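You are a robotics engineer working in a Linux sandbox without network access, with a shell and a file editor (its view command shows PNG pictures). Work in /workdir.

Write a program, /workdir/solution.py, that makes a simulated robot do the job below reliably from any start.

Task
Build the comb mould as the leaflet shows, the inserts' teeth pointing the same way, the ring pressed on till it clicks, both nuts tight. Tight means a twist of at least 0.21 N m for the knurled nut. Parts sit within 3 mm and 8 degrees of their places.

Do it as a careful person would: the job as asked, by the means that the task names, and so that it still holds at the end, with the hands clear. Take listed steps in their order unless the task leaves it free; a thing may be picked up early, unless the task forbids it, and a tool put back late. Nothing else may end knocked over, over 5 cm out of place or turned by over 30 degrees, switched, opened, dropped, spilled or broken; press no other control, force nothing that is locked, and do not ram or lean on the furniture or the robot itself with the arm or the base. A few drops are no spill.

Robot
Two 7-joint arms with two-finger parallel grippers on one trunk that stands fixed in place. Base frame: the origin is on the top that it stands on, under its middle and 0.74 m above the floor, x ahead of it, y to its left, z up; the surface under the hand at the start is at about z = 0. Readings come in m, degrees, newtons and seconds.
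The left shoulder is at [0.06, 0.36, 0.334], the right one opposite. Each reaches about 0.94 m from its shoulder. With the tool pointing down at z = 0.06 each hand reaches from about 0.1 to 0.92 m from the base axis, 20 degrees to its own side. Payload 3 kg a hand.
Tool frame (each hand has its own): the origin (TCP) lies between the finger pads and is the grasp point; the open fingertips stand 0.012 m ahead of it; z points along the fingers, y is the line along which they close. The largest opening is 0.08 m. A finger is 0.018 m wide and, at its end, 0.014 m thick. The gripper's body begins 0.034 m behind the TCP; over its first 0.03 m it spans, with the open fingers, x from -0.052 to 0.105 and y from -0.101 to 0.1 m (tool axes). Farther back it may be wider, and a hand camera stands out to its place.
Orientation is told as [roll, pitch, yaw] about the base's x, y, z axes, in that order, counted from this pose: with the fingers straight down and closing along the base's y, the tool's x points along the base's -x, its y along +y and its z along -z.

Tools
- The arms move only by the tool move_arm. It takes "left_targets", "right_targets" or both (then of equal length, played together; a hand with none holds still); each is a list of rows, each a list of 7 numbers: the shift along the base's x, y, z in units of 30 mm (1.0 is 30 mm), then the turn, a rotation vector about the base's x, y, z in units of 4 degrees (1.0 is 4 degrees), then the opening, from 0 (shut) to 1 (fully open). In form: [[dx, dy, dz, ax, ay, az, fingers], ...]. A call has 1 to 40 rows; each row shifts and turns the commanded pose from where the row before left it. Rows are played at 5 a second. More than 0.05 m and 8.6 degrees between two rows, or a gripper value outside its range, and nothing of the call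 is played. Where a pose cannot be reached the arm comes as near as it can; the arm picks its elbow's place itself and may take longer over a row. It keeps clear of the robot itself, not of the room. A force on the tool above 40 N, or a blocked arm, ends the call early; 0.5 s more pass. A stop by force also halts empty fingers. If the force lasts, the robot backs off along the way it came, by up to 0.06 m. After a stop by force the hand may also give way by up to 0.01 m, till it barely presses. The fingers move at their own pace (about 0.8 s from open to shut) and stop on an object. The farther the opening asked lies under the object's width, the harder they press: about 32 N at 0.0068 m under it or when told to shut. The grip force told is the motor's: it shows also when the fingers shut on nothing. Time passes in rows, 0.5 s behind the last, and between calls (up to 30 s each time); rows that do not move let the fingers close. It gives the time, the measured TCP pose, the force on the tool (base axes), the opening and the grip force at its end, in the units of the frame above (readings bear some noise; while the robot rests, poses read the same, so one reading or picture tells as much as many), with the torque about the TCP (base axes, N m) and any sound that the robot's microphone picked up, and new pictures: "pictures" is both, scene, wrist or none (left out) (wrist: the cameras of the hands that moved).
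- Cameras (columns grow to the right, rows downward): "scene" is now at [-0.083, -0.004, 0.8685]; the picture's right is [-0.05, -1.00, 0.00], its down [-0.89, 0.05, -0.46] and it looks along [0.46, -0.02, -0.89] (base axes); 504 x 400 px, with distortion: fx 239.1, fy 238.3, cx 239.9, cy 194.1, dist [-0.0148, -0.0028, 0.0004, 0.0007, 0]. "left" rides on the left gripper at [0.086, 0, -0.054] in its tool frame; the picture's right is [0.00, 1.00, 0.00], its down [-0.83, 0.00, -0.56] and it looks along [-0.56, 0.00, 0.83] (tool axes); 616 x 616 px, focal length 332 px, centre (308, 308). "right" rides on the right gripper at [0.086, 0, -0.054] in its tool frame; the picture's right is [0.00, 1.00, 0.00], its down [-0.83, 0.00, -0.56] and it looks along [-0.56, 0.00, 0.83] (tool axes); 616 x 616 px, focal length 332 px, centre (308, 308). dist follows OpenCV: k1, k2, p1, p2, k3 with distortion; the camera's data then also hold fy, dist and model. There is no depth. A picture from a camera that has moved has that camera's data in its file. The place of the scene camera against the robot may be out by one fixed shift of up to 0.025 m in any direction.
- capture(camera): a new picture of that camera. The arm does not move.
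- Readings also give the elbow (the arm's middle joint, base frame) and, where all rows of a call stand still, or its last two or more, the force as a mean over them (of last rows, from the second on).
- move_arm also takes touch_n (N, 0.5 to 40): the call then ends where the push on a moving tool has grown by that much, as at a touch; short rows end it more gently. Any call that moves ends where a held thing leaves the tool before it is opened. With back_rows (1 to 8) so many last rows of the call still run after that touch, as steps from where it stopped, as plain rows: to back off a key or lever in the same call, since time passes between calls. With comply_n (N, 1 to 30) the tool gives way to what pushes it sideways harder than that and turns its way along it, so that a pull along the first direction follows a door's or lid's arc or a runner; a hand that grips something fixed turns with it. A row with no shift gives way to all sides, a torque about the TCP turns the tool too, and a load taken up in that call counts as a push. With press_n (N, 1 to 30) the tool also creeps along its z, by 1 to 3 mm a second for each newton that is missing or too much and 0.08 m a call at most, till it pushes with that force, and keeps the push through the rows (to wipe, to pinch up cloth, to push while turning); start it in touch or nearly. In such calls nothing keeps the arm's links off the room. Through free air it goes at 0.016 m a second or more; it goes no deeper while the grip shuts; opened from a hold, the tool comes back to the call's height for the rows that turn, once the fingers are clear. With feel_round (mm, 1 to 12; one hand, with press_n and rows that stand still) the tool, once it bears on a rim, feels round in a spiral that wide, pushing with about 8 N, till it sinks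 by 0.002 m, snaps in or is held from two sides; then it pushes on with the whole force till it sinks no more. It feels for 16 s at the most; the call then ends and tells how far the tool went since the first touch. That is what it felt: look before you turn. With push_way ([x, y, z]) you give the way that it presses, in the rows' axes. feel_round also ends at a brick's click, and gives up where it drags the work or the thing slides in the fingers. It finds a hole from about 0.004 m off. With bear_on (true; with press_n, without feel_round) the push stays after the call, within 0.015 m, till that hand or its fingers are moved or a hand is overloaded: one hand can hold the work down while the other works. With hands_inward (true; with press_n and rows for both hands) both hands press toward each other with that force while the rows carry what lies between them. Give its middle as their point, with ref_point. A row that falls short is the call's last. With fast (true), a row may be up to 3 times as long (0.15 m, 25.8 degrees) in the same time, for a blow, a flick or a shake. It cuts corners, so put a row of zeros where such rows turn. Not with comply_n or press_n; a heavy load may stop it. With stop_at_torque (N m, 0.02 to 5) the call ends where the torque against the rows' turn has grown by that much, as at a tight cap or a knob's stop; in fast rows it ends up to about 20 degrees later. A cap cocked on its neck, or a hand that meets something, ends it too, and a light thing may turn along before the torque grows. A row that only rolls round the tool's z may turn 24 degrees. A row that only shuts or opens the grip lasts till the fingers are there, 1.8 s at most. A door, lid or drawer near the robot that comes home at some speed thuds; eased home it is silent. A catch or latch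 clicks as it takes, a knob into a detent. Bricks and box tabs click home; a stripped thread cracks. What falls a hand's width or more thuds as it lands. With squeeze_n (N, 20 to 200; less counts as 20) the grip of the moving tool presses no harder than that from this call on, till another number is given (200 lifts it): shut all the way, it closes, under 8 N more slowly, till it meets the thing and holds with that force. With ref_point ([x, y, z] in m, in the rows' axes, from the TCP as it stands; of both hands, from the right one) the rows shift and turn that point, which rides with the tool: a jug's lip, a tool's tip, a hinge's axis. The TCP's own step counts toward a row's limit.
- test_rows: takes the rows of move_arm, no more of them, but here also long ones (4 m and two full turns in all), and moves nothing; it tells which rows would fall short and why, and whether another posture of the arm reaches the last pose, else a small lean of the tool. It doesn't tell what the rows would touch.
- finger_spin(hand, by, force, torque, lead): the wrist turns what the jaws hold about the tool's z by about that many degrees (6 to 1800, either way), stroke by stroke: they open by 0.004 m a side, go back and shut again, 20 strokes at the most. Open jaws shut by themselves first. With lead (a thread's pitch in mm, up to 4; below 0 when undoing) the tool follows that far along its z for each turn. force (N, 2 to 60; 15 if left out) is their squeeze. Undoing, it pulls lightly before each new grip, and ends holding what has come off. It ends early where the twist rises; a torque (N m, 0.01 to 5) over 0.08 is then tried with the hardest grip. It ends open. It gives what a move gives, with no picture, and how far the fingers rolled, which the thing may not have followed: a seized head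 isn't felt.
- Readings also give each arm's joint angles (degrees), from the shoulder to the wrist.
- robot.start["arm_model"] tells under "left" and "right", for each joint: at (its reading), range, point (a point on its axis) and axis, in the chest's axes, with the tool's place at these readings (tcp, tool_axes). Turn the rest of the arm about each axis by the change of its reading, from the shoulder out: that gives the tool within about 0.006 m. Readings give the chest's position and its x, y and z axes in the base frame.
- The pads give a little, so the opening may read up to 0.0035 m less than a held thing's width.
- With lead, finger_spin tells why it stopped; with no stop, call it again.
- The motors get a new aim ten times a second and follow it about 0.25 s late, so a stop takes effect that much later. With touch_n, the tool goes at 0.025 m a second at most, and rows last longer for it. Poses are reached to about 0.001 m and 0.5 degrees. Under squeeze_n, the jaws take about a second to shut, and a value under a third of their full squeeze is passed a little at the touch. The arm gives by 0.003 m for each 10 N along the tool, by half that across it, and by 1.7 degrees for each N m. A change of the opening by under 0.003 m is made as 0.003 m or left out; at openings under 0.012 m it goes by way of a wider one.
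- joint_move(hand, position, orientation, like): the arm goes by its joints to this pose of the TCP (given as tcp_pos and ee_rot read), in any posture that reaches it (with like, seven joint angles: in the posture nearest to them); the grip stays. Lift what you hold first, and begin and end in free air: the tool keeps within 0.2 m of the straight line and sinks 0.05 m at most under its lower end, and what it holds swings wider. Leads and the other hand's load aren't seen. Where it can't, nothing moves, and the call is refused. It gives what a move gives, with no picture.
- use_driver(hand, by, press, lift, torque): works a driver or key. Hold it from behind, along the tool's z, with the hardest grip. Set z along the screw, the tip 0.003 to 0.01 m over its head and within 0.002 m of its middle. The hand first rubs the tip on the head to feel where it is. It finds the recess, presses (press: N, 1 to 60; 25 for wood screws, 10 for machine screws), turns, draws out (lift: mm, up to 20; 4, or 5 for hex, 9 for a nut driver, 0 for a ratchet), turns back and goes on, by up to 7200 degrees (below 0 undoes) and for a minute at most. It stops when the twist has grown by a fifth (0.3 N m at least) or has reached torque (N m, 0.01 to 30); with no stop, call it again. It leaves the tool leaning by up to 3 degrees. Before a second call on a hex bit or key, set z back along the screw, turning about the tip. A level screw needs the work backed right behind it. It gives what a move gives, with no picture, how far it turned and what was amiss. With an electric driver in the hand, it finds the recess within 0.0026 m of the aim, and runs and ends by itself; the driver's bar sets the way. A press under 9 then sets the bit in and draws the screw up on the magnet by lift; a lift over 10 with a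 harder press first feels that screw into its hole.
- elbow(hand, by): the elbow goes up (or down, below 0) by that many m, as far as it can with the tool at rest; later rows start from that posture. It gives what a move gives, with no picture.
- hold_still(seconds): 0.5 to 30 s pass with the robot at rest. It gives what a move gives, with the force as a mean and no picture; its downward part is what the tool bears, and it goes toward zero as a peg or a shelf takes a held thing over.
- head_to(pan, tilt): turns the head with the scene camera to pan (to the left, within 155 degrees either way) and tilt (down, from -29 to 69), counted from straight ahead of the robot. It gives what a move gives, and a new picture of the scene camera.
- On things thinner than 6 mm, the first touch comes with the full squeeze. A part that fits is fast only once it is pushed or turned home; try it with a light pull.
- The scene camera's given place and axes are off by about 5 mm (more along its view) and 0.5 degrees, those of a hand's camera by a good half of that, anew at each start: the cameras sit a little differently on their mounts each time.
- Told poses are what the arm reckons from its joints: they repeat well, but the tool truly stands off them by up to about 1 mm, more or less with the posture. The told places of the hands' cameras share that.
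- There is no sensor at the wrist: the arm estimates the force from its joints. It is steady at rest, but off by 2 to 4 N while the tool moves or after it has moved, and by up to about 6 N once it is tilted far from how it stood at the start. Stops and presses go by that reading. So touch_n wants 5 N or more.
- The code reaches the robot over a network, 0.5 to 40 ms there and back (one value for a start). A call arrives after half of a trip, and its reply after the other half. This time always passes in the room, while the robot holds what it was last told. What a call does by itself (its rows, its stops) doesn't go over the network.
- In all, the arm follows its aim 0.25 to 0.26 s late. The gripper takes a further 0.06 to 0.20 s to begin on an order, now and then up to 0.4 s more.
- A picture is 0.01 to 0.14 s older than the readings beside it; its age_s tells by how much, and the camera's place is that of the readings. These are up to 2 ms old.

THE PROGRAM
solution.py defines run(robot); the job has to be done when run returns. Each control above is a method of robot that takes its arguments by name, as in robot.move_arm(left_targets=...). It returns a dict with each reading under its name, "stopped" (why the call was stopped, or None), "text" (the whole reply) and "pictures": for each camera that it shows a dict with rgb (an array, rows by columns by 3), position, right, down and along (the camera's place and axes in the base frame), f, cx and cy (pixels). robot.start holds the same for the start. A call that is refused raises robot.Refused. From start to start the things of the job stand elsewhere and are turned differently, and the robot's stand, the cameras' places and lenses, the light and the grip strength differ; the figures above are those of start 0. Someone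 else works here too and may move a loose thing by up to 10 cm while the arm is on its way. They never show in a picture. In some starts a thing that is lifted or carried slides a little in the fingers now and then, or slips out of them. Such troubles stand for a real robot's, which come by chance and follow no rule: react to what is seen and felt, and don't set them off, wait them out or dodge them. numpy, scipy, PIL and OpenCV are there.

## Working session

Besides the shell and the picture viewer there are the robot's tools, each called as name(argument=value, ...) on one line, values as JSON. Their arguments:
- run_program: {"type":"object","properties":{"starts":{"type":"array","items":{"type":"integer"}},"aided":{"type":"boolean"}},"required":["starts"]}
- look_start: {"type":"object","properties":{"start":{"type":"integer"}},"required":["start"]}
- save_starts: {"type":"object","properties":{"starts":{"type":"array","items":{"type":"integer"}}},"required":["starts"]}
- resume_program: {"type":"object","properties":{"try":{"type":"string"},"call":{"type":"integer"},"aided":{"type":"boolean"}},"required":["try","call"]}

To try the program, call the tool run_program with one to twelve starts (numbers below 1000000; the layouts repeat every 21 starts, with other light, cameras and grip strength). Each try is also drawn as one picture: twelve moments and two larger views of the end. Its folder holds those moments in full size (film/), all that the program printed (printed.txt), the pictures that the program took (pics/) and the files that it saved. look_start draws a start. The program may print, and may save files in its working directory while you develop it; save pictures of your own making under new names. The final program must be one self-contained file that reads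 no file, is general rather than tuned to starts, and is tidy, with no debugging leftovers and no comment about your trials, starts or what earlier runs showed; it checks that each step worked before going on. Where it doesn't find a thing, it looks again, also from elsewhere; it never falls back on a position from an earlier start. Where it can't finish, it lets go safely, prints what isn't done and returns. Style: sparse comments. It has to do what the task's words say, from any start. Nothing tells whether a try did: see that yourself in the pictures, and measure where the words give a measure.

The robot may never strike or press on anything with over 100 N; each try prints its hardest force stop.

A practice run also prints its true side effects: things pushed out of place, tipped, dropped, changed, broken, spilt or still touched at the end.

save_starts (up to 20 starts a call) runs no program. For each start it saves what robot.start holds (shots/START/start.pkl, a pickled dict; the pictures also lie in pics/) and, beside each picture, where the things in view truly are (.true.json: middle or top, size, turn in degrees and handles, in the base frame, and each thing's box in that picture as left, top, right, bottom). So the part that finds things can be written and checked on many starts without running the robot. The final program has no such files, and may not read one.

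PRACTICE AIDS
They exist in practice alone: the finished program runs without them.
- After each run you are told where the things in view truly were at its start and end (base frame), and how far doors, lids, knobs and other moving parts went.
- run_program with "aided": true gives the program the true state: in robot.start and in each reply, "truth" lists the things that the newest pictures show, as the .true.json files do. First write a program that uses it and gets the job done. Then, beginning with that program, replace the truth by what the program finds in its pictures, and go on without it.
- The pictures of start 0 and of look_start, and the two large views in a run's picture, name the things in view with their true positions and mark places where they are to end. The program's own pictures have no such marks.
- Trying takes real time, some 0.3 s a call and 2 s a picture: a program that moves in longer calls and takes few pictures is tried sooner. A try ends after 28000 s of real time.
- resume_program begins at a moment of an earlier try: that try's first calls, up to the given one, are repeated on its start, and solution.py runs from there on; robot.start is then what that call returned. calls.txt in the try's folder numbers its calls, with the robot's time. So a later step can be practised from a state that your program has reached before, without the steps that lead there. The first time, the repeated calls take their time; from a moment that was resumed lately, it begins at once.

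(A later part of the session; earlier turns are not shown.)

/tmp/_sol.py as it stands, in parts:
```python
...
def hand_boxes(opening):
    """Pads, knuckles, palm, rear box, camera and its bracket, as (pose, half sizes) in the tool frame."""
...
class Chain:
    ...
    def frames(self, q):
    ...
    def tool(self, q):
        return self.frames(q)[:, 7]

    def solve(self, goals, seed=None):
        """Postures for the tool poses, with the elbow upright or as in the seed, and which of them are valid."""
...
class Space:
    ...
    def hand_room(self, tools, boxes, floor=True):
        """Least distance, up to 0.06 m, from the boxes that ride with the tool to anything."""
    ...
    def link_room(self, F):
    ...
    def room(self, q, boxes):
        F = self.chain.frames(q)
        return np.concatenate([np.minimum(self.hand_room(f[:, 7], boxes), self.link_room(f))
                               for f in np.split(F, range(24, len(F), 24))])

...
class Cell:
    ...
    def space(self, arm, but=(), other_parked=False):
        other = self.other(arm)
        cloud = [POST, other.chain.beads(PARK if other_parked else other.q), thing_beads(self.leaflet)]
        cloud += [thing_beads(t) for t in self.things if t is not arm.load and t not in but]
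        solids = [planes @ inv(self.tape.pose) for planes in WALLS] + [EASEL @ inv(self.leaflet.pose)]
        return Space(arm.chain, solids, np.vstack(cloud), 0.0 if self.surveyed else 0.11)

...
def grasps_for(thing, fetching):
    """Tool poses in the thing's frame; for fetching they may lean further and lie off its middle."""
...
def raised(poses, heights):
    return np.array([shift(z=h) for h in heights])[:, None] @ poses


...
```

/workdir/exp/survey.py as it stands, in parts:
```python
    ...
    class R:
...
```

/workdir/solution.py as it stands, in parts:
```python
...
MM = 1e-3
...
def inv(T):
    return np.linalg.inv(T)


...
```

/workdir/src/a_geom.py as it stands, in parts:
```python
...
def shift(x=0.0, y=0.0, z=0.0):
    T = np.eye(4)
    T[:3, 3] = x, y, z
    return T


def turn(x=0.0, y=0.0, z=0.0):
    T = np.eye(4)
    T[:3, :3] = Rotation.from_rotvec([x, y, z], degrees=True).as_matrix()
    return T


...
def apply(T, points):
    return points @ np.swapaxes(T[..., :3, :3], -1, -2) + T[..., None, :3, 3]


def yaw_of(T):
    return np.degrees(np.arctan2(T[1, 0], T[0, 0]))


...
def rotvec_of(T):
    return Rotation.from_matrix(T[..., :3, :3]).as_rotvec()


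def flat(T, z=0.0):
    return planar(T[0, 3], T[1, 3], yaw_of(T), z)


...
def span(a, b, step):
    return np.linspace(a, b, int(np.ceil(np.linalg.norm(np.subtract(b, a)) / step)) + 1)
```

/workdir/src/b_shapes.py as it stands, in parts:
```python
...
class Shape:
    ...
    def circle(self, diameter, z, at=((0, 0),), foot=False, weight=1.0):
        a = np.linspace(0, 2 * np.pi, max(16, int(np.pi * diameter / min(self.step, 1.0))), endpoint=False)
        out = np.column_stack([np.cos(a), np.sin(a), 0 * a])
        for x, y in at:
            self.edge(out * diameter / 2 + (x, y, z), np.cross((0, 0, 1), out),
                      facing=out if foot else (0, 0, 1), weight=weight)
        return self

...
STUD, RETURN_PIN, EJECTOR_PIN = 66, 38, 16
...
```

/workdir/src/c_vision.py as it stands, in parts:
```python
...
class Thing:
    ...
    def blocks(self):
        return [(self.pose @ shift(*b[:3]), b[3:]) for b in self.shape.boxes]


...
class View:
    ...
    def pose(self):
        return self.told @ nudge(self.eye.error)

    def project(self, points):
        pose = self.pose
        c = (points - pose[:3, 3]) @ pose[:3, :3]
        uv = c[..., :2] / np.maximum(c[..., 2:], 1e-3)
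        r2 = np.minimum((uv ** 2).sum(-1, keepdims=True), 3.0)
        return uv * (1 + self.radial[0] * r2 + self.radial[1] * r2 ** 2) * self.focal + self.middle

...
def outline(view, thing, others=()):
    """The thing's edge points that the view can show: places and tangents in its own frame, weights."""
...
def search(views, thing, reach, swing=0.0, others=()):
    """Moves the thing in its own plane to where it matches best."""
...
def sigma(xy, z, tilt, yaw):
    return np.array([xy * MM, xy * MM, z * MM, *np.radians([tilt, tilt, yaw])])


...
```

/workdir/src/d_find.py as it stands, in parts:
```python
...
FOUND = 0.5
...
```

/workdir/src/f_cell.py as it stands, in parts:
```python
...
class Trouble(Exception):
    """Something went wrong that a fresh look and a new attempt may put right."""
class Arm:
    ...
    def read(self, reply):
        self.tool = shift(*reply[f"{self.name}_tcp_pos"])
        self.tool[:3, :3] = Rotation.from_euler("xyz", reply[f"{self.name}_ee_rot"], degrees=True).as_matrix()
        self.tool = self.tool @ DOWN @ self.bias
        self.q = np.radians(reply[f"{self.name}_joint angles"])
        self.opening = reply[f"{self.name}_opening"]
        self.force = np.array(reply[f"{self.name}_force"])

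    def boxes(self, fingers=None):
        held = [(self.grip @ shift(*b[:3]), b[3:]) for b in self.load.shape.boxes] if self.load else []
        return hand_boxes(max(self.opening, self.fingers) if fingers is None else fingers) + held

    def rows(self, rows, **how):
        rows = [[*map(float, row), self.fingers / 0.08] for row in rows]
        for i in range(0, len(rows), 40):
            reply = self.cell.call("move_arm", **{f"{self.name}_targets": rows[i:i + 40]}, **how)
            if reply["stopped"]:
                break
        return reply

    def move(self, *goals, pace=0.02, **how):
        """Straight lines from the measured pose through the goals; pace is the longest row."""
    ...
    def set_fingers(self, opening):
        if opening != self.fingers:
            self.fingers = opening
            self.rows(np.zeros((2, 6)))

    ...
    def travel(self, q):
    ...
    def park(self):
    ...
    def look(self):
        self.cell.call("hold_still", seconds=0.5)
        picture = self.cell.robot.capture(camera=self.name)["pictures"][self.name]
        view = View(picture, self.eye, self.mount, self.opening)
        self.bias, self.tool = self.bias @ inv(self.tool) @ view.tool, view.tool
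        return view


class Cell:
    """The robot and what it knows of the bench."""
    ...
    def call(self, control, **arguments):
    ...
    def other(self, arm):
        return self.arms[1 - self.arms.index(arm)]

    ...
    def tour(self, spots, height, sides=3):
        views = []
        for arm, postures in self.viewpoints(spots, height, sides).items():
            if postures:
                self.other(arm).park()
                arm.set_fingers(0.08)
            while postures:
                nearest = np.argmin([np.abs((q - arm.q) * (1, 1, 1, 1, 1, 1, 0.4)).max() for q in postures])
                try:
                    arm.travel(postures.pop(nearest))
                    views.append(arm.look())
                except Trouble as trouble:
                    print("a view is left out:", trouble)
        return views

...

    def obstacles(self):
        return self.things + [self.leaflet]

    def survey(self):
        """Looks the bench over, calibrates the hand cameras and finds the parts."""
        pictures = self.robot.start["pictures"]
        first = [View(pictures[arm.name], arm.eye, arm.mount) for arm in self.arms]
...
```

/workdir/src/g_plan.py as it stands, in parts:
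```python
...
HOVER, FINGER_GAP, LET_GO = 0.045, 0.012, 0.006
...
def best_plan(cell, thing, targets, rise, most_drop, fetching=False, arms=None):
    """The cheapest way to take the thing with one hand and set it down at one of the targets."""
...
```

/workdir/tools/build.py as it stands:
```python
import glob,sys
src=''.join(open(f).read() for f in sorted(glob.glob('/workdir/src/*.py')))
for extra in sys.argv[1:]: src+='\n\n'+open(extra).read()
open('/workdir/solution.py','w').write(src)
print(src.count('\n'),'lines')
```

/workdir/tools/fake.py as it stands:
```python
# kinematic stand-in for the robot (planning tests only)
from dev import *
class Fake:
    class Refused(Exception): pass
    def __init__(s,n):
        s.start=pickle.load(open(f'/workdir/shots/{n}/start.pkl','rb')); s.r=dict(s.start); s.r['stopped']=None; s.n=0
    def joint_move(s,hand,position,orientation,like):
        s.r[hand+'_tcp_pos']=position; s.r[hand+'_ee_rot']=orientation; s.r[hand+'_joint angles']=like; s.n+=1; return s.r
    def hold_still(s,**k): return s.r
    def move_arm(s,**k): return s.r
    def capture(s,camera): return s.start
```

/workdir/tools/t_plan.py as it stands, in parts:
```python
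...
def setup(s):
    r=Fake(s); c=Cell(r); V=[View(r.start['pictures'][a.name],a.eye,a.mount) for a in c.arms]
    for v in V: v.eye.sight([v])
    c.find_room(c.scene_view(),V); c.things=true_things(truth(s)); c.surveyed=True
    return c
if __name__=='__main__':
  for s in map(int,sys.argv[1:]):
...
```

```bash
cd /workdir/tools && cat > t_why.py <<'E'
from t_plan import *
def why(s,kind,near=None,n=3):
    c=setup(s); T=[t for t in c.things if t.kind==kind]; th=min(T,key=lambda t:np.linalg.norm(t.pose[:2,3]-near)) if near else T[0]
    print('==',s,kind,th.pose[:2,3],round(yaw_of(th.pose)),'in leaflet frame',(inv(c.leaflet.pose)@th.pose)[:2,3]*1e3,round(yaw_of(inv(c.leaflet.pose)@th.pose)))
    G=grasps_for(th,True)
    for arm in c.arms:
        sp=c.space(arm,but=[th],other_parked=True); tools=th.pose@np.array([g.tool for g in G])
        q,v=arm.chain.solve(tools); q2,v2=arm.chain.solve(shift(z=HOVER)@tools); R=[]
        for k in np.flatnonzero(v&v2):
            F=arm.chain.frames(np.array([q[k],q2[k]])); B=hand_boxes(G[k].width+FINGER_GAP)
            h=[min(sp.hand_room(raised(tools[k],span(0,HOVER,.015))[:,0],[b],floor=i>1)) for i,b in enumerate(B)]
            l=sp.link_room(F).min(); R.append((min(min(h),l),k,np.array(h)*1e3,l*1e3))
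        print(arm.name,'ik',v.sum(),(v&v2).sum(),'of',len(G))
        for r,k,h,l in sorted(R,key=lambda r:-r[0])[:n]: print('   ',tools[k][:3,3],'z',tools[k][:3,2],'x',tools[k][:3,0],h.round(),round(l),np.degrees(q[k]).round())
if __name__=='__main__':
    why(0,'cavity');why(0,'copper');why(1,'top');why(7,'bush',(.9,.23));why(8,'cavity');why(14,'brass');why(15,'cavity')
E
python t_why.py
```

```text
== 0 cavity [0.3  0.12] -180 in leaflet frame [-134.72 -161.56] 178
left ik 95 84 of 98
    [0.33 0.12 0.01] z [ 0.  0. -1.] x [1. 0. 0.] [18. 60. 16. 21. -7. 60. 54. 60.] 17 [  41.   20.   -0.  159.   -0.    1. -139.]
    [0.33 0.12 0.01] z [ 0.  0. -1.] x [-1.  0.  0.] [60. 18. 21. 16. -7. 60. 60. 60.] 17 [ 41.  20.  -0. 159.  -0.   1.  41.]
    [0.32 0.12 0.01] z [ 0.  0. -1.] x [1. 0. 0.] [18. 60. 15. 21. -7. 60. 54. 60.] 16 [  42.   19.   -0.  160.   -0.    0. -138.]
right ik 84 84 of 98
    [0.33 0.12 0.01] z [ 0.  0. -1.] x [1. 0. 0.] [18. 60. 16. 21. -7. 60. 54. 60.] 60 [  60.   34.    0.  124.    0.   22. -120.]
    [0.33 0.12 0.01] z [ 0.  0. -1.] x [-1.  0.  0.] [60. 18. 21. 16. -7. 60. 60. 60.] 60 [ 60.  34.   0. 124.   0.  22.  60.]
    [0.32 0.12 0.01] z [ 0.  0. -1.] x [1. 0. 0.] [18. 60. 15. 21. -7. 60. 54. 60.] 60 [  61.   34.    0.  125.    0.   21. -119.]
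== 0 copper [0.14 0.2 ] -67 in leaflet frame [-290.42  -74.4 ] -69
left ik 6 2 of 56
    [0.15 0.19 0.02] z [-0.22  0.53 -0.82] x [-0.32  0.75  0.57] [ 60.  36.  17.  17. -13.  26.  57.  60.] 46 [ 64.  13.  -0. 167.  -4.  35.  -0.]
    [0.15 0.19 0.02] z [-0.22  0.53 -0.82] x [ 0.32 -0.75 -0.57] [ 36.  60.  17.  17. -13.  56.   2.  27.] 59 [  64.   13.   -0.  167.   -4.   35. -180.]
right ik 48 48 of 56
    [0.14 0.2  0.02] z [-0.24 -0.1  -0.97] x [-0.89 -0.38  0.26] [54. 44. 20. 20. -3. 12. 60. 60.] -2 [ 78.  38.   1. 114.  19.  38.  40.]
    [0.14 0.2  0.01] z [ 0.  0. -1.] x [-0.92 -0.39  0.  ] [55. 44. 21. 21. -3. 26. 60. 60.] 13 [ 82.  36.   0. 121.   0.  23.  59.]
    [0.14 0.2  0.02] z [ 0.24  0.1  -0.97] x [-0.89 -0.38 -0.26] [53. 44. 20. 20. -4. 39. 39. 60.] 11 [ 85.  35.  -4. 123. -37.  17.  94.]
== 1 top [0.81 0.3 ] 39 in leaflet frame [416.82 -26.13] 38
left ik 64 64 of 98
    [0.81 0.3  0.02] z [ 0.33  0.27 -0.91] x [0.7  0.57 0.42] [60. 60. 19. 19. 40. 38. 60. 60.] 3 [   8.   57.   -4.   83.  -34.   26. -105.]
    [0.81 0.3  0.02] z [ 0.33  0.27 -0.91] x [-0.7  -0.57 -0.42] [60. 60. 19. 19. 40. 60. 21. 47.] 3 [  8.  57.  -4.  83. -34.  26.  75.]
    [0.81 0.3  0.02] z [ 0.33  0.27 -0.91] x [0.7  0.57 0.42] [60. 60. 19. 19. 40. 38. 60. 60.] 3 [   9.   56.   -4.   85.  -35.   26. -104.]
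right ik 0 0 of 98
== 7 bush [0.9  0.23] 81 in leaflet frame [398.76 -67.46] 82
left ik 21 21 of 168
    [0.9  0.23 0.02] z [ 0.46  0.34 -0.82] x [0.66 0.48 0.57] [60. 60. 17. 17. 33. 26. 60. 60.] -10 [  14.   79.   -4.   44.  -37.   39. -105.]
    [0.9  0.23 0.02] z [ 0.46  0.34 -0.82] x [-0.66 -0.48 -0.57] [60. 60. 17. 17. 33. 60.  2. 28.] -10 [ 14.  79.  -4.  44. -37.  39.  75.]
    [0.9  0.23 0.02] z [ 0.54  0.21 -0.82] x [0.76 0.29 0.57] [60. 60. 17. 17. 33. 26. 60. 60.] -21 [  12.   75.   -4.   54.  -35.   25. -119.]
right ik 0 0 of 168
== 8 cavity [0.31 0.16] 3 in leaflet frame [-122.3 -147.1] 2
left ik 96 79 of 98
    [0.28 0.16 0.02] z [ 0.57  0.03 -0.82] x [-0.82 -0.04 -0.57] [ 60.   6.  17.   1. -15.  60.   2.  28.] 42 [  48.   15.    0.  162. -125.   33. -184.]
    [0.28 0.16 0.02] z [ 0.57  0.03 -0.82] x [0.82 0.04 0.57] [  6.  60.   1.  17. -15.  26.  60.  60.] 33 [  48.   15.    0.  162. -125.   33.   -4.]
    [0.28 0.16 0.02] z [ 0.42  0.02 -0.91] x [0.91 0.05 0.42] [  6.  60.   2.  18. -18.  37.  60.  60.] 34 [  40.   16.    1.  159. -126.   22.  -11.]
right ik 85 85 of 98
    [0.28 0.16 0.02] z [ 0.57  0.03 -0.82] x [0.82 0.04 0.57] [  6.  60.   1.  17. -15.  26.  60.  60.] 33 [ 74.  36.  -3. 120. -74.  32. -44.]
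    [0.28 0.16 0.02] z [ 0.42  0.02 -0.91] x [0.91 0.05 0.42] [  6.  60.   2.  18. -18.  37.  60.  60.] 41 [ 72.  35.  -4. 121. -60.  24. -59.]
    [0.28 0.16 0.01] z [ 0.  0. -1.] x [-1.   -0.05  0.  ] [ 60.   5.  21.   3. -20.  59.  60.  60.] 60 [ 67.  36.   0. 121.   0.  23.  64.]
== 14 brass [ 0.1  -0.02] 104 in leaflet frame [-309.69 -312.25] 101
left ik 43 41 of 56
    [ 0.1  -0.03  0.02] z [-0.14  0.56 -0.82] x [ 0.2  -0.79 -0.57] [ 38.   9.  17.   5.  -5. -12.  -9.  14.] 23 [  82.   29.    0.  131.    4.   55. -177.]
    [ 0.1  -0.02  0.02] z [-0.56 -0.14 -0.82] x [ 0.79  0.2  -0.57] [ 11.  37.   6.  17.  -4. -18.   0.  13.] 27 [  74.   22.    2.  147.   75.   36. -161.]
    [ 0.1  -0.02  0.02] z [-0.14  0.56 -0.82] x [ 0.2  -0.79 -0.57] [ 34.   4.  17.  -2. -15. -19.  -8.  16.] 14 [  82.   28.    0.  133.    4.   54. -177.]
right ik 43 40 of 56
    [ 0.1  -0.02  0.02] z [-0.56 -0.14 -0.82] x [ 0.79  0.2  -0.57] [ 11.  37.   6.  17.  -4. -18.   0.  13.] 27 [  73.   21.    2.  148.   48.   41. -165.]
    [ 0.1  -0.02  0.02] z [-0.41 -0.1  -0.91] x [-0.88 -0.22  0.42] [ 37.  11.  18.   2. -11.  34. -21. -19.] 18 [ 78.  19.   2. 152.  49.  30.  18.]
    [ 0.1  -0.02  0.02] z [-0.25 -0.06 -0.97] x [-0.94 -0.23  0.26] [ 37.  11.  20.  -3. -18.  27. -23. -20.] -22 [ 82.  18.   3. 155.  49.  18.  23.]
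== 15 cavity [0.55 0.36] -88 in leaflet frame [ -63.27 -155.06] -1
left ik 77 77 of 98
    [0.55 0.34 0.01] z [ 0.  0. -1.] x [-0.03  1.    0.  ] [ 45.  12.  21.  10. -13.  60.  60.  60.] 60 [  3.  29.  -0. 136.  -0.  15. -85.]
    [0.55 0.34 0.01] z [ 0.  0. -1.] x [ 0.03 -1.    0.  ] [ 12.  45.  10.  21. -13.  60.  60.  60.] 59 [  3.  29.  -0. 136.  -0.  15.  95.]
    [0.55 0.35 0.01] z [ 0.  0. -1.] x [-0.03  1.    0.  ] [ 55.  12.  21.  10. -13.  60.  60.  60.] 60 [  2.  29.  -0. 136.  -0.  15. -86.]
right ik 5 5 of 98
    [0.55 0.34 0.02] z [-0.01  0.42 -0.91] x [ 0.03 -0.91 -0.42] [ 13.  44.   9.  18. -17.  60.  20.  46.] 47 [ 52.  84.   2.  33.  20.  45. -52.]
    [0.55 0.34 0.02] z [-0.02  0.57 -0.82] x [-0.03  0.82  0.57] [ 44.  13.  17.   8. -20.  26.  60.  60.] 10 [ 51.  77.   4.  48.  36.  32. 112.]
    [0.55 0.34 0.02] z [-0.02  0.57 -0.82] x [ 0.03 -0.82 -0.57] [ 13.  44.   8.  17. -20.  60.   2.  28.] 10 [ 51.  77.   4.  48.  36.  32. -68.]
```

```bash
cd /workdir
cat > src/h_work.py <<'E'


# ---------------------------------------------------------------- handling parts

# In mm: the seat on the part that carries it, the way from first contact down to it, the most it may slide alone.
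Step = namedtuple("Step", "kind host x z lead drop")
STEPS = [
    Step("spacer", "base", -STUD, 15, 82, 18), Step("spacer", "base", STUD, 15, 82, 18),
    Step("ejector", "base", 0, 15, 10, 4),
    Step("spring", "ejector", -RETURN_PIN, 10, 29, 18), Step("spring", "ejector", RETURN_PIN, 10, 29, 18),
    Step("cavity", "base", 0, 47, 50, 0),
    Step("brass", "cavity", -25.2, 10, 6, 0), Step("copper", "cavity", 25.2, 10, 6, 0),
    Step("bush", "base", -STUD, 63, 34, 0), Step("bush", "base", STUD, 63, 34, 0),
    Step("top", "base", 0, 63, 34, 0),
    Step("sprue", "top", 0, 11, 9, 0),
    Step("ring", "sprue", 0, 9, 14, 0),
    Step("nut", "base", -STUD, 83, 14, 0), Step("nut", "base", STUD, 83, 14, 0),
]
OVER_STUDS = 0.117
CLOSE_UP = (8, 6, 4, 3, 2, 2)


def up(pose, height):
    return shift(z=height) @ pose


def glances(cell, arm, pose, offsets):
    """Views from the reachable offsets (towards the camera, sideways, up) and at last from the tool pose itself."""
    q, valid = arm.chain.solve(pose[None])
    if not valid[0]:
        raise Trouble("out of reach")
    heading = turn(z=yaw_of(pose))
    poses = np.array([shift(*offset) @ pose for offset in apply(heading, np.array(offsets))])
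    postures, valid = arm.chain.solve(poses, q[0])
    valid &= cell.space(arm).room(postures, arm.boxes()) > 0.012
    views = []
    for posture in [*postures[valid], q[0]]:
        arm.travel(posture)
        views.append(arm.look())
    return views


def take(cell, arm, thing, grasp):
    cell.other(arm).park()
    arm.set_fingers(grasp.width + FINGER_GAP)
    planned = thing.pose
    views = glances(cell, arm, up(planned @ grasp.tool, HOVER), [(-0.06, 0, 0.04)])
    search(views, thing, 0.004, 3, cell.obstacles())
    if confirm(views, thing, cell.obstacles(), spread=sigma(5, 1, 0.1, 5), reaches=CLOSE_UP) < FOUND:
        thing.pose = planned
        raise Trouble(f"the {thing.kind} isn't where it was")
    thing.pose = flat(thing.pose, thing.pose[2, 3])
    goal = thing.pose @ grasp.tool
    arm.move(up(goal, HOVER - 0.01))
    if arm.move(goal, pace=0.005, touch_n=9)["stopped"]:
        arm.move(up(arm.tool, HOVER))
        raise Trouble(f"the fingers met something on their way to the {thing.kind}")
    arm.set_fingers(0.0)
    arm.load, arm.grip = thing, inv(arm.tool) @ thing.pose
    print(thing.kind, "opening", arm.opening)
    arm.move(up(arm.tool, HOVER), pace=0.012)
    check_grip(arm, arm.look())


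def check_grip(arm, view):
    """Measures how the load sits between the fingers."""
    thing = arm.load
    thing.pose = view.tool @ arm.grip
    spread = np.abs(sigma(0.5, 1, 0.5, 0.5).reshape(2, 3) * ((2, 0.5, 1), (1, 4, 1))) @ np.abs(arm.grip[:3, :3])
    rating = confirm([view], thing, (), spread=spread.ravel(), reaches=CLOSE_UP)
    change = inv(view.tool) @ thing.pose @ inv(arm.grip)
    arm.grip = inv(view.tool) @ thing.pose
    print("  grip %.2f" % rating, np.round(arm.grip[:3, 3] * 1e3, 2), np.degrees(rotvec_of(change)).round(1), arm.force)


def seat_of(cell, step):
    host = cell.first(step.host)
    return flat(host.pose, host.pose[2, 3]) @ shift(step.x * MM, 0, step.z * MM)


def measure_mould(cell, views, step):
    base, host = cell.first("base"), cell.first(step.host)
    before = base.pose
    search(views, base, 0.003, 1, cell.obstacles())
    rating = confirm(views, base, cell.obstacles(), spread=sigma(3, 1, 0.1, 2), reaches=CLOSE_UP)
    base.pose = flat(base.pose, base.pose[2, 3])
    for thing in cell.things:
        if thing.seated and thing is not base:
            thing.pose = base.pose @ inv(before) @ thing.pose
    print("  base %.2f" % rating, np.round((base.pose - before)[:3, 3] * 1e3, 2), round(yaw_of(inv(before) @ base.pose), 2))
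    if host is not base:
        rating = confirm(views, host, cell.obstacles(), spread=sigma(0.7, 0.3, 0.1, 1), reaches=CLOSE_UP)
        print("  host %.2f" % rating, np.round((inv(base.pose) @ host.pose)[:3, 3] * 1e3, 2))


def set_in(cell, plan, step):
    arm, thing = plan.arm, plan.arm.load
    twist = turn(z=yaw_of(inv(seat_of(cell, step)) @ plan.target))

    def goal(height):
        return up(seat_of(cell, step) @ twist, height) @ inv(arm.grip)

    offsets = [(0, 0.11, 0.07), (0, -0.11, 0.07)] if thing.shape.size[0] > 0.09 else [(-0.07, 0, 0.01)]
    views = glances(cell, arm, goal(OVER_STUDS - plan.target[2, 3]), offsets)
    check_grip(arm, views[-1])
    measure_mould(cell, views, step)
    arm.move(goal(OVER_STUDS - plan.target[2, 3]), goal((step.lead + 5) * MM), pace=0.01)
    views.append(arm.look())
    check_grip(arm, views[-1])
    measure_mould(cell, views, step)
    arm.move(goal((step.lead + 3) * MM))
    reply = arm.move(goal(plan.drop or -2 * MM), pace=0.002, touch_n=7)
    height = (arm.tool @ arm.grip)[2, 3] - seat_of(cell, step)[2, 3]
    print("  down", round(height * 1e3, 1), reply["stopped"] and reply["stopped"][:20], arm.force, reply.get("sound"))
    if step.kind == "ring":
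        reply = arm.rows(np.zeros((25, 6)), press_n=25)
        print(reply["text"][-700:])
    if step.kind == "nut":
        for _ in range(2):
            reply = cell.call("finger_spin", hand=arm.name, by=1800, force=20, torque=0.3, lead=1.25)
            print(reply["text"][-500:], arm.tool[2, 3])
    arm.set_fingers(plan.grasp.width + LET_GO)
    arm.load, thing.seated, thing.pose = None, True, seat_of(cell, step)
    arm.move(up(arm.tool, 0.01), up(arm.tool, OVER_STUDS + 0.02 - arm.tool[2, 3]), pace=0.01)
    view = arm.look()
    rating = confirm([view], thing, cell.obstacles(), spread=sigma(0.7, 1, 0.5, 2), reaches=CLOSE_UP)
    print("  seated %.2f" % rating, np.round((inv(seat_of(cell, step)) @ thing.pose)[:3, 3] * 1e3, 2))


def build_step(cell, step):
    seat = seat_of(cell, step)
    plans = []
    for thing in cell.things:
        if thing.kind == step.kind and not thing.seated:
            targets = [seat @ turn(z=yaw) for yaw in np.arange(0, 360, thing.shape.period or 30)]
            plans.append((best_plan(cell, thing, targets, OVER_STUDS - seat[2, 3], step.drop * MM), thing))
    plan, thing = min((p for p in plans if p[0]), key=lambda p: p[0].cost)
    take(cell, plan.arm, thing, plan.grasp)
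    set_in(cell, plan, step)


def run(robot):
    cell = Cell(robot)
    cell.survey()
    cell.first("base").seated = True
    for step in STEPS:
        build_step(cell, step)
E
python - <<'E'
p='/workdir/src/f_cell.py'; s=open(p).read()
s=s.replace('''    def obstacles(self):
        return self.things + [self.leaflet]
''','''    def obstacles(self):
        return self.things + [self.leaflet]

    def first(self, kind):
        return next(thing for thing in self.things if thing.kind == kind)
''')
s=s.replace("            self.rows(np.zeros((2, 6)))","            self.rows(np.zeros((3, 6)))")
open(p,'w').write(s)
p='/workdir/src/h_work.py'; s=open(p).read()
s=s.replace('''        views.append(arm.look())
    return views''','''        views.append(arm.look())
    return views''')
open(p,'w').write(s)
p='/workdir/src/f_cell.py'; s=open(p).read()
s=s.replace('''        self.bias, self.tool =''','''        if self.load:
            self.load.pose = view.tool @ self.grip
            view.blind += self.load.blocks()
        self.bias, self.tool =''')
s=s.replace('''    def obstacles(self):
        return self.things + [self.leaflet]
''','''    def obstacles(self):
        return [t for t in self.things if all(t is not arm.load for arm in self.arms)] + [self.leaflet]
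''')
open(p,'w').write(s)
p='/workdir/src/h_work.py'; s=open(p).read()
s=s.replace('''    thing = arm.load
    thing.pose = view.tool @ arm.grip
''','''    thing, view = arm.load, copy.copy(view)
    thing.pose, view.blind = view.tool @ arm.grip, view.blind[:5]
''')
open(p,'w').write(s)
E
cat > exp/debug.py <<'E'
import pickle,time,os,traceback
np.set_printoptions(precision=2,suppress=True,linewidth=170)
_CROPS=[]; _LOG=[]
def _overlay(view,t,others,size=330):
    uv=np.clip(view.project(apply(t.pose,t.shape.rows[:,:3])),0,615); c=(uv.max(0)+uv.min(0))/2
    r=np.ptp(uv,axis=0).max()/2+22; s=size/2/r
    M=np.array([[-s,0,size/2+s*c[0]],[0,-s,size/2+s*c[1]]])
    im=cv2.warpAffine(view.rgb,M,(size,size),flags=cv2.INTER_CUBIC); im=(255*(im/255.)**.65).astype('u1')
    for q in view.project(apply(t.pose,outline(view,t,others)[0]))@M[:,:2].T+M[:,2]: cv2.circle(im,tuple((q*16).astype(int)),11,(255,0,255),-1,cv2.LINE_AA,4)
    return im
_confirm=confirm; _ON=[False]
def _pack(v):
    if not hasattr(v,'_png'): v._png=cv2.imencode('.png',v.rgb)[1]
    w=copy.copy(v); w.rgb=None; w.cached_field=None; w.eye=v.eye.error.copy(); return w.__dict__
def confirm(views,thing,others,**how):
    before=thing.pose.copy(); r=_confirm(views,thing,others,**how)
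    if _ON[0]:
        _LOG.append(dict(kind=thing.kind,before=before,after=thing.pose.copy(),rating=r,how=how,views=[_pack(v) for v in views],others=[(o.kind,o.pose.copy()) for o in others if o is not thing]))
        im=_overlay(views[-1],thing,others); cv2.putText(im,'%d %s %.2f'%(len(_LOG)-1,thing.kind,r),(3,16),0,.55,(255,255,0),2); _CROPS.append(im)
    return r
_survey=Cell.survey
def _sv(self):
    _survey(self); _ON[0]=True; print('found',len(self.things)); _CELL.append(self)
Cell.survey=_sv; _CELL=[]
def _flush():
    for i in range(0,len(_CROPS),24):
        c=_CROPS[i:i+24]; c+=[c[0]*0]*(-len(c)%6)
        cv2.imwrite('sheet%d.jpg'%(i//24),np.vstack([np.hstack(c[j:j+6]) for j in range(0,len(c),6)])[...,::-1],[1,88])
    pickle.dump(_LOG,open('log.pkl','wb'))
_run=run
def run(robot):
    t=time.time()
    try: _run(robot)
    except Exception: print(traceback.format_exc()[-900:])
    _flush(); print('real s',round(time.time()-t))
E
python tools/build.py exp/debug.py
```

```text
1319 lines
```

run_program(starts=[12])

```text
start 12: the program ran to its end; ended at 389 s after 284 calls; force stops 0; side effects: none; picture: runs/010_start12/film.png
truly, at the start (base frame, m): mould base middle [0.332, 0.164, 0.049], turned -172.0 degrees; ejector plate middle [0.429, 0.384, 0.024], turned -64.0 degrees; spacer block middle [0.412, 0.546, 0.016], turned -75.0 degrees; return spring middle [0.537, 0.155, 0.011], turned 37.0 degrees; spacer block middle [0.192, 0.227, 0.016], turned -178.0 degrees; return spring middle [0.486, 0.515, 0.011], turned 124.0 degrees; cavity plate middle [0.549, 0.404, 0.008], turned -80.0 degrees; brass comb insert middle [0.547, 0.27, 0.007], turned 83.0 degrees; copper comb insert middle [0.408, 0.65, 0.007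], turned -134.0 degrees; top plate middle [0.612, -0.11, 0.01], turned 5.0 degrees; sprue bush middle [0.504, 0.015, 0.012], turned -100.0 degrees; locating ring middle [0.241, -0.097, 0.006], turned -125.0 degrees; knurled nut middle [0.482, 0.226, 0.008], turned 141.0 degrees; knurled nut middle [0.332, 0.038, 0.008], turned 33.0 degrees; leaflet middle [0.734, 0.236, 0.133], turned -90.0 degrees; bush stand middle [0.435, -0.095, 0.007], turned -90.0 degrees
truly, at the end (base frame, m): mould base middle [0.332, 0.164, 0.049], turned -172.0 degrees; ejector plate middle [0.332, 0.164, 0.04], turned -172.0 degrees; spacer block middle [0.266, 0.156, 0.032], turned -173.0 degrees; spacer block middle [0.398, 0.173, 0.032], turned -172.0 degrees; cavity plate middle [0.332, 0.164, 0.056], turned -172.0 degrees; brass comb insert middle [0.308, 0.161, 0.065], turned 8.0 degrees; copper comb insert middle [0.367, 0.252, 0.007], turned -31.0 degrees; guide bush middle [0.301, -0.161, 0.007], turned -114.0 degrees; guide bush middle [0.332, -0.218, 0.007], turned -41.0 degrees; top plate middle [0.612, -0.11, 0.01], turned 5.0 degrees; sprue bush middle [0.504, 0.015, 0.012], turned -100.0 degrees; locating ring middle [0.241, -0.097, 0.006], turned -125.0 degrees; knurled nut middle [0.482, 0.226, 0.008], turned 141.0 degrees; knurled nut middle [0.332, 0.038, 0.008], turned 33.0 degrees; bush stand middle [0.435, -0.095, 0.007], turned -90.0 degrees; leaflet middle [0.734, 0.236, 0.133], turned -90.0 degrees
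 0.05 -0.29  0.27]
spring opening 0.0151
  grip 0.52 [ 0.12 -0.06 21.67] [-0.   1.4 -0. ] [ 0.   2.2 -2.6]
  grip 0.49 [-0.11 -0.01 21.83] [ 0.   0.6 -0. ] [ 0.5  3.7 -0.5]
  base 0.75 [-0.15 -0.44 -0.22] 0.06
  host 0.90 [-0.02  0.03 15.53]
  grip 0.32 [-0.39 -0.   22.2 ] [ 0.5 -0.9 -0. ] [ 0.   0.3 -1.2]
  base 0.75 [ 0.08 -0.01 -0.02] 0.0
  host 0.89 [-0.11  0.06 15.59]
  down 17.9 None [ 0.1  1.  -2.7] None
  seated 0.53 [-0.05  0.33  0.  ]
spring opening 0.015
  grip 0.49 [-0.75 -0.05 22.48] [ 0.4 -1.4  0. ] [ 0.5 -0.7 -0.8]
  grip 0.48 [-0.42 -0.06 21.86] [-0.1 -3.3 -0. ] [0.2 0.  0.5]
  base 0.83 [-0.3   0.3  -0.65] -0.13
  host 0.94 [ 0.19 -0.04 15.65]
  grip 0.40 [-0.54 -0.13 21.82] [ 0.7 -0.4  0.1] [ 2.  -1.6  1.6]
  base 0.76 [0.18 0.16 0.77] 0.07
  host 0.90 [ 0.49 -0.08 15.83]
  down 16.8 None [-0.4 -1.2  2.4] None
  seated 0.82 [ 0.68 -0.35 -0.8 ]
cavity opening 0.0559
  grip 0.85 [-0.31  0.12 15.48] [-0.  0.  0.] [ 1.8 -0.1 -2. ]
  grip 0.88 [-0.22  0.09 15.46] [ 0.1  0.  -0. ] [ 0.5 -0.6 -0.7]
  base 0.86 [-0.16 -0.03 -0.5 ] 0.02
  grip 0.88 [-0.21  0.1  15.46] [-0.  0.  0.] [ 1.2  0.7 -1.2]
  base 0.86 [-0.01 -0.12  0.16] -0.04
  down 1.0 stopped in row 28 (l [ 0.3 -0.8 -1.3] None
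  seated 0.88 [ 0.99 -0.09  1.23]
brass opening 0.0378
  grip 0.74 [-0.05 -0.09 20.74] [ 0.1  0.1 -0.4] [ 1.3  1.8 -4.2]
  grip 0.74 [ 0.23  0.01 20.5 ] [0.1 0.1 0.1] [-0.2  2.1 -3.7]
  base 0.79 [-0.   -0.34  0.17] 0.11
  host 0.88 [ 0.18 -0.1  48.14]
  grip 0.75 [ 0.62  0.06 20.32] [0.1 0.3 0. ] [-1.1  4.  -4.2]
  base 0.78 [0.05 0.02 0.08] -0.01
  host 0.89 [ 0.15 -0.1  48.17]
  down 0.4 stopped in row 6 (ri [-0.2  1.8 -4. ] None
  seated 0.83 [ 0.54  0.3  -0.29]
copper opening 0.0378
  grip 0.77 [ 1.25  0.04 20.26] [-0.1  0.2 -0.1] [ 1.  -1.  -1.7]
Traceback (most recent call last):
  File "solution.py", line 1317, in run
    try: _run(robot)
         ~~~~^^^^^^^
  File "solution.py", line 1282, in run
    build_step(cell, step)
    ~~~~~~~~~~^^^^^^^^^^^^
  File "solution.py", line 1274, in build_step
    set_in(cell, plan, step)
    ~~~~~~^^^^^^^^^^^^^^^^^^
  File "solution.py", line 1239, in set_in
    views = glances(cell, arm, goal(OVER_STUDS - plan.target[2, 3]), offsets)
  File "solution.py", line 1173, in glances
    arm.travel(posture)
    ~~~~~~~~~~^^^^^^^^^
  File "solution.py", line 891, in travel
    raise Trouble(stopped)
<run_path>.Trouble: stopped (left hand): the held thing left the tool; the commanded pose is now the measured one

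real s 209
```

```bash
cd /workdir && wc -l src/* && ls runs runs/010_start12
```

```text
   81 src/a_geom.py
  141 src/b_shapes.py
  214 src/c_vision.py
  146 src/d_find.py
  236 src/e_arm.py
  215 src/f_cell.py
  102 src/g_plan.py
  147 src/h_work.py
 1282 total
runs:
003_start15
004_start2
005_start2
006_start2
007_start0
008_start2
009_start0
009_start13
010_start12

runs/010_start12:
calls.txt
film
film.png
log.pkl
pics
printed.txt
sheet0.jpg
sheet1.jpg
sheet2.jpg
solution.py
```

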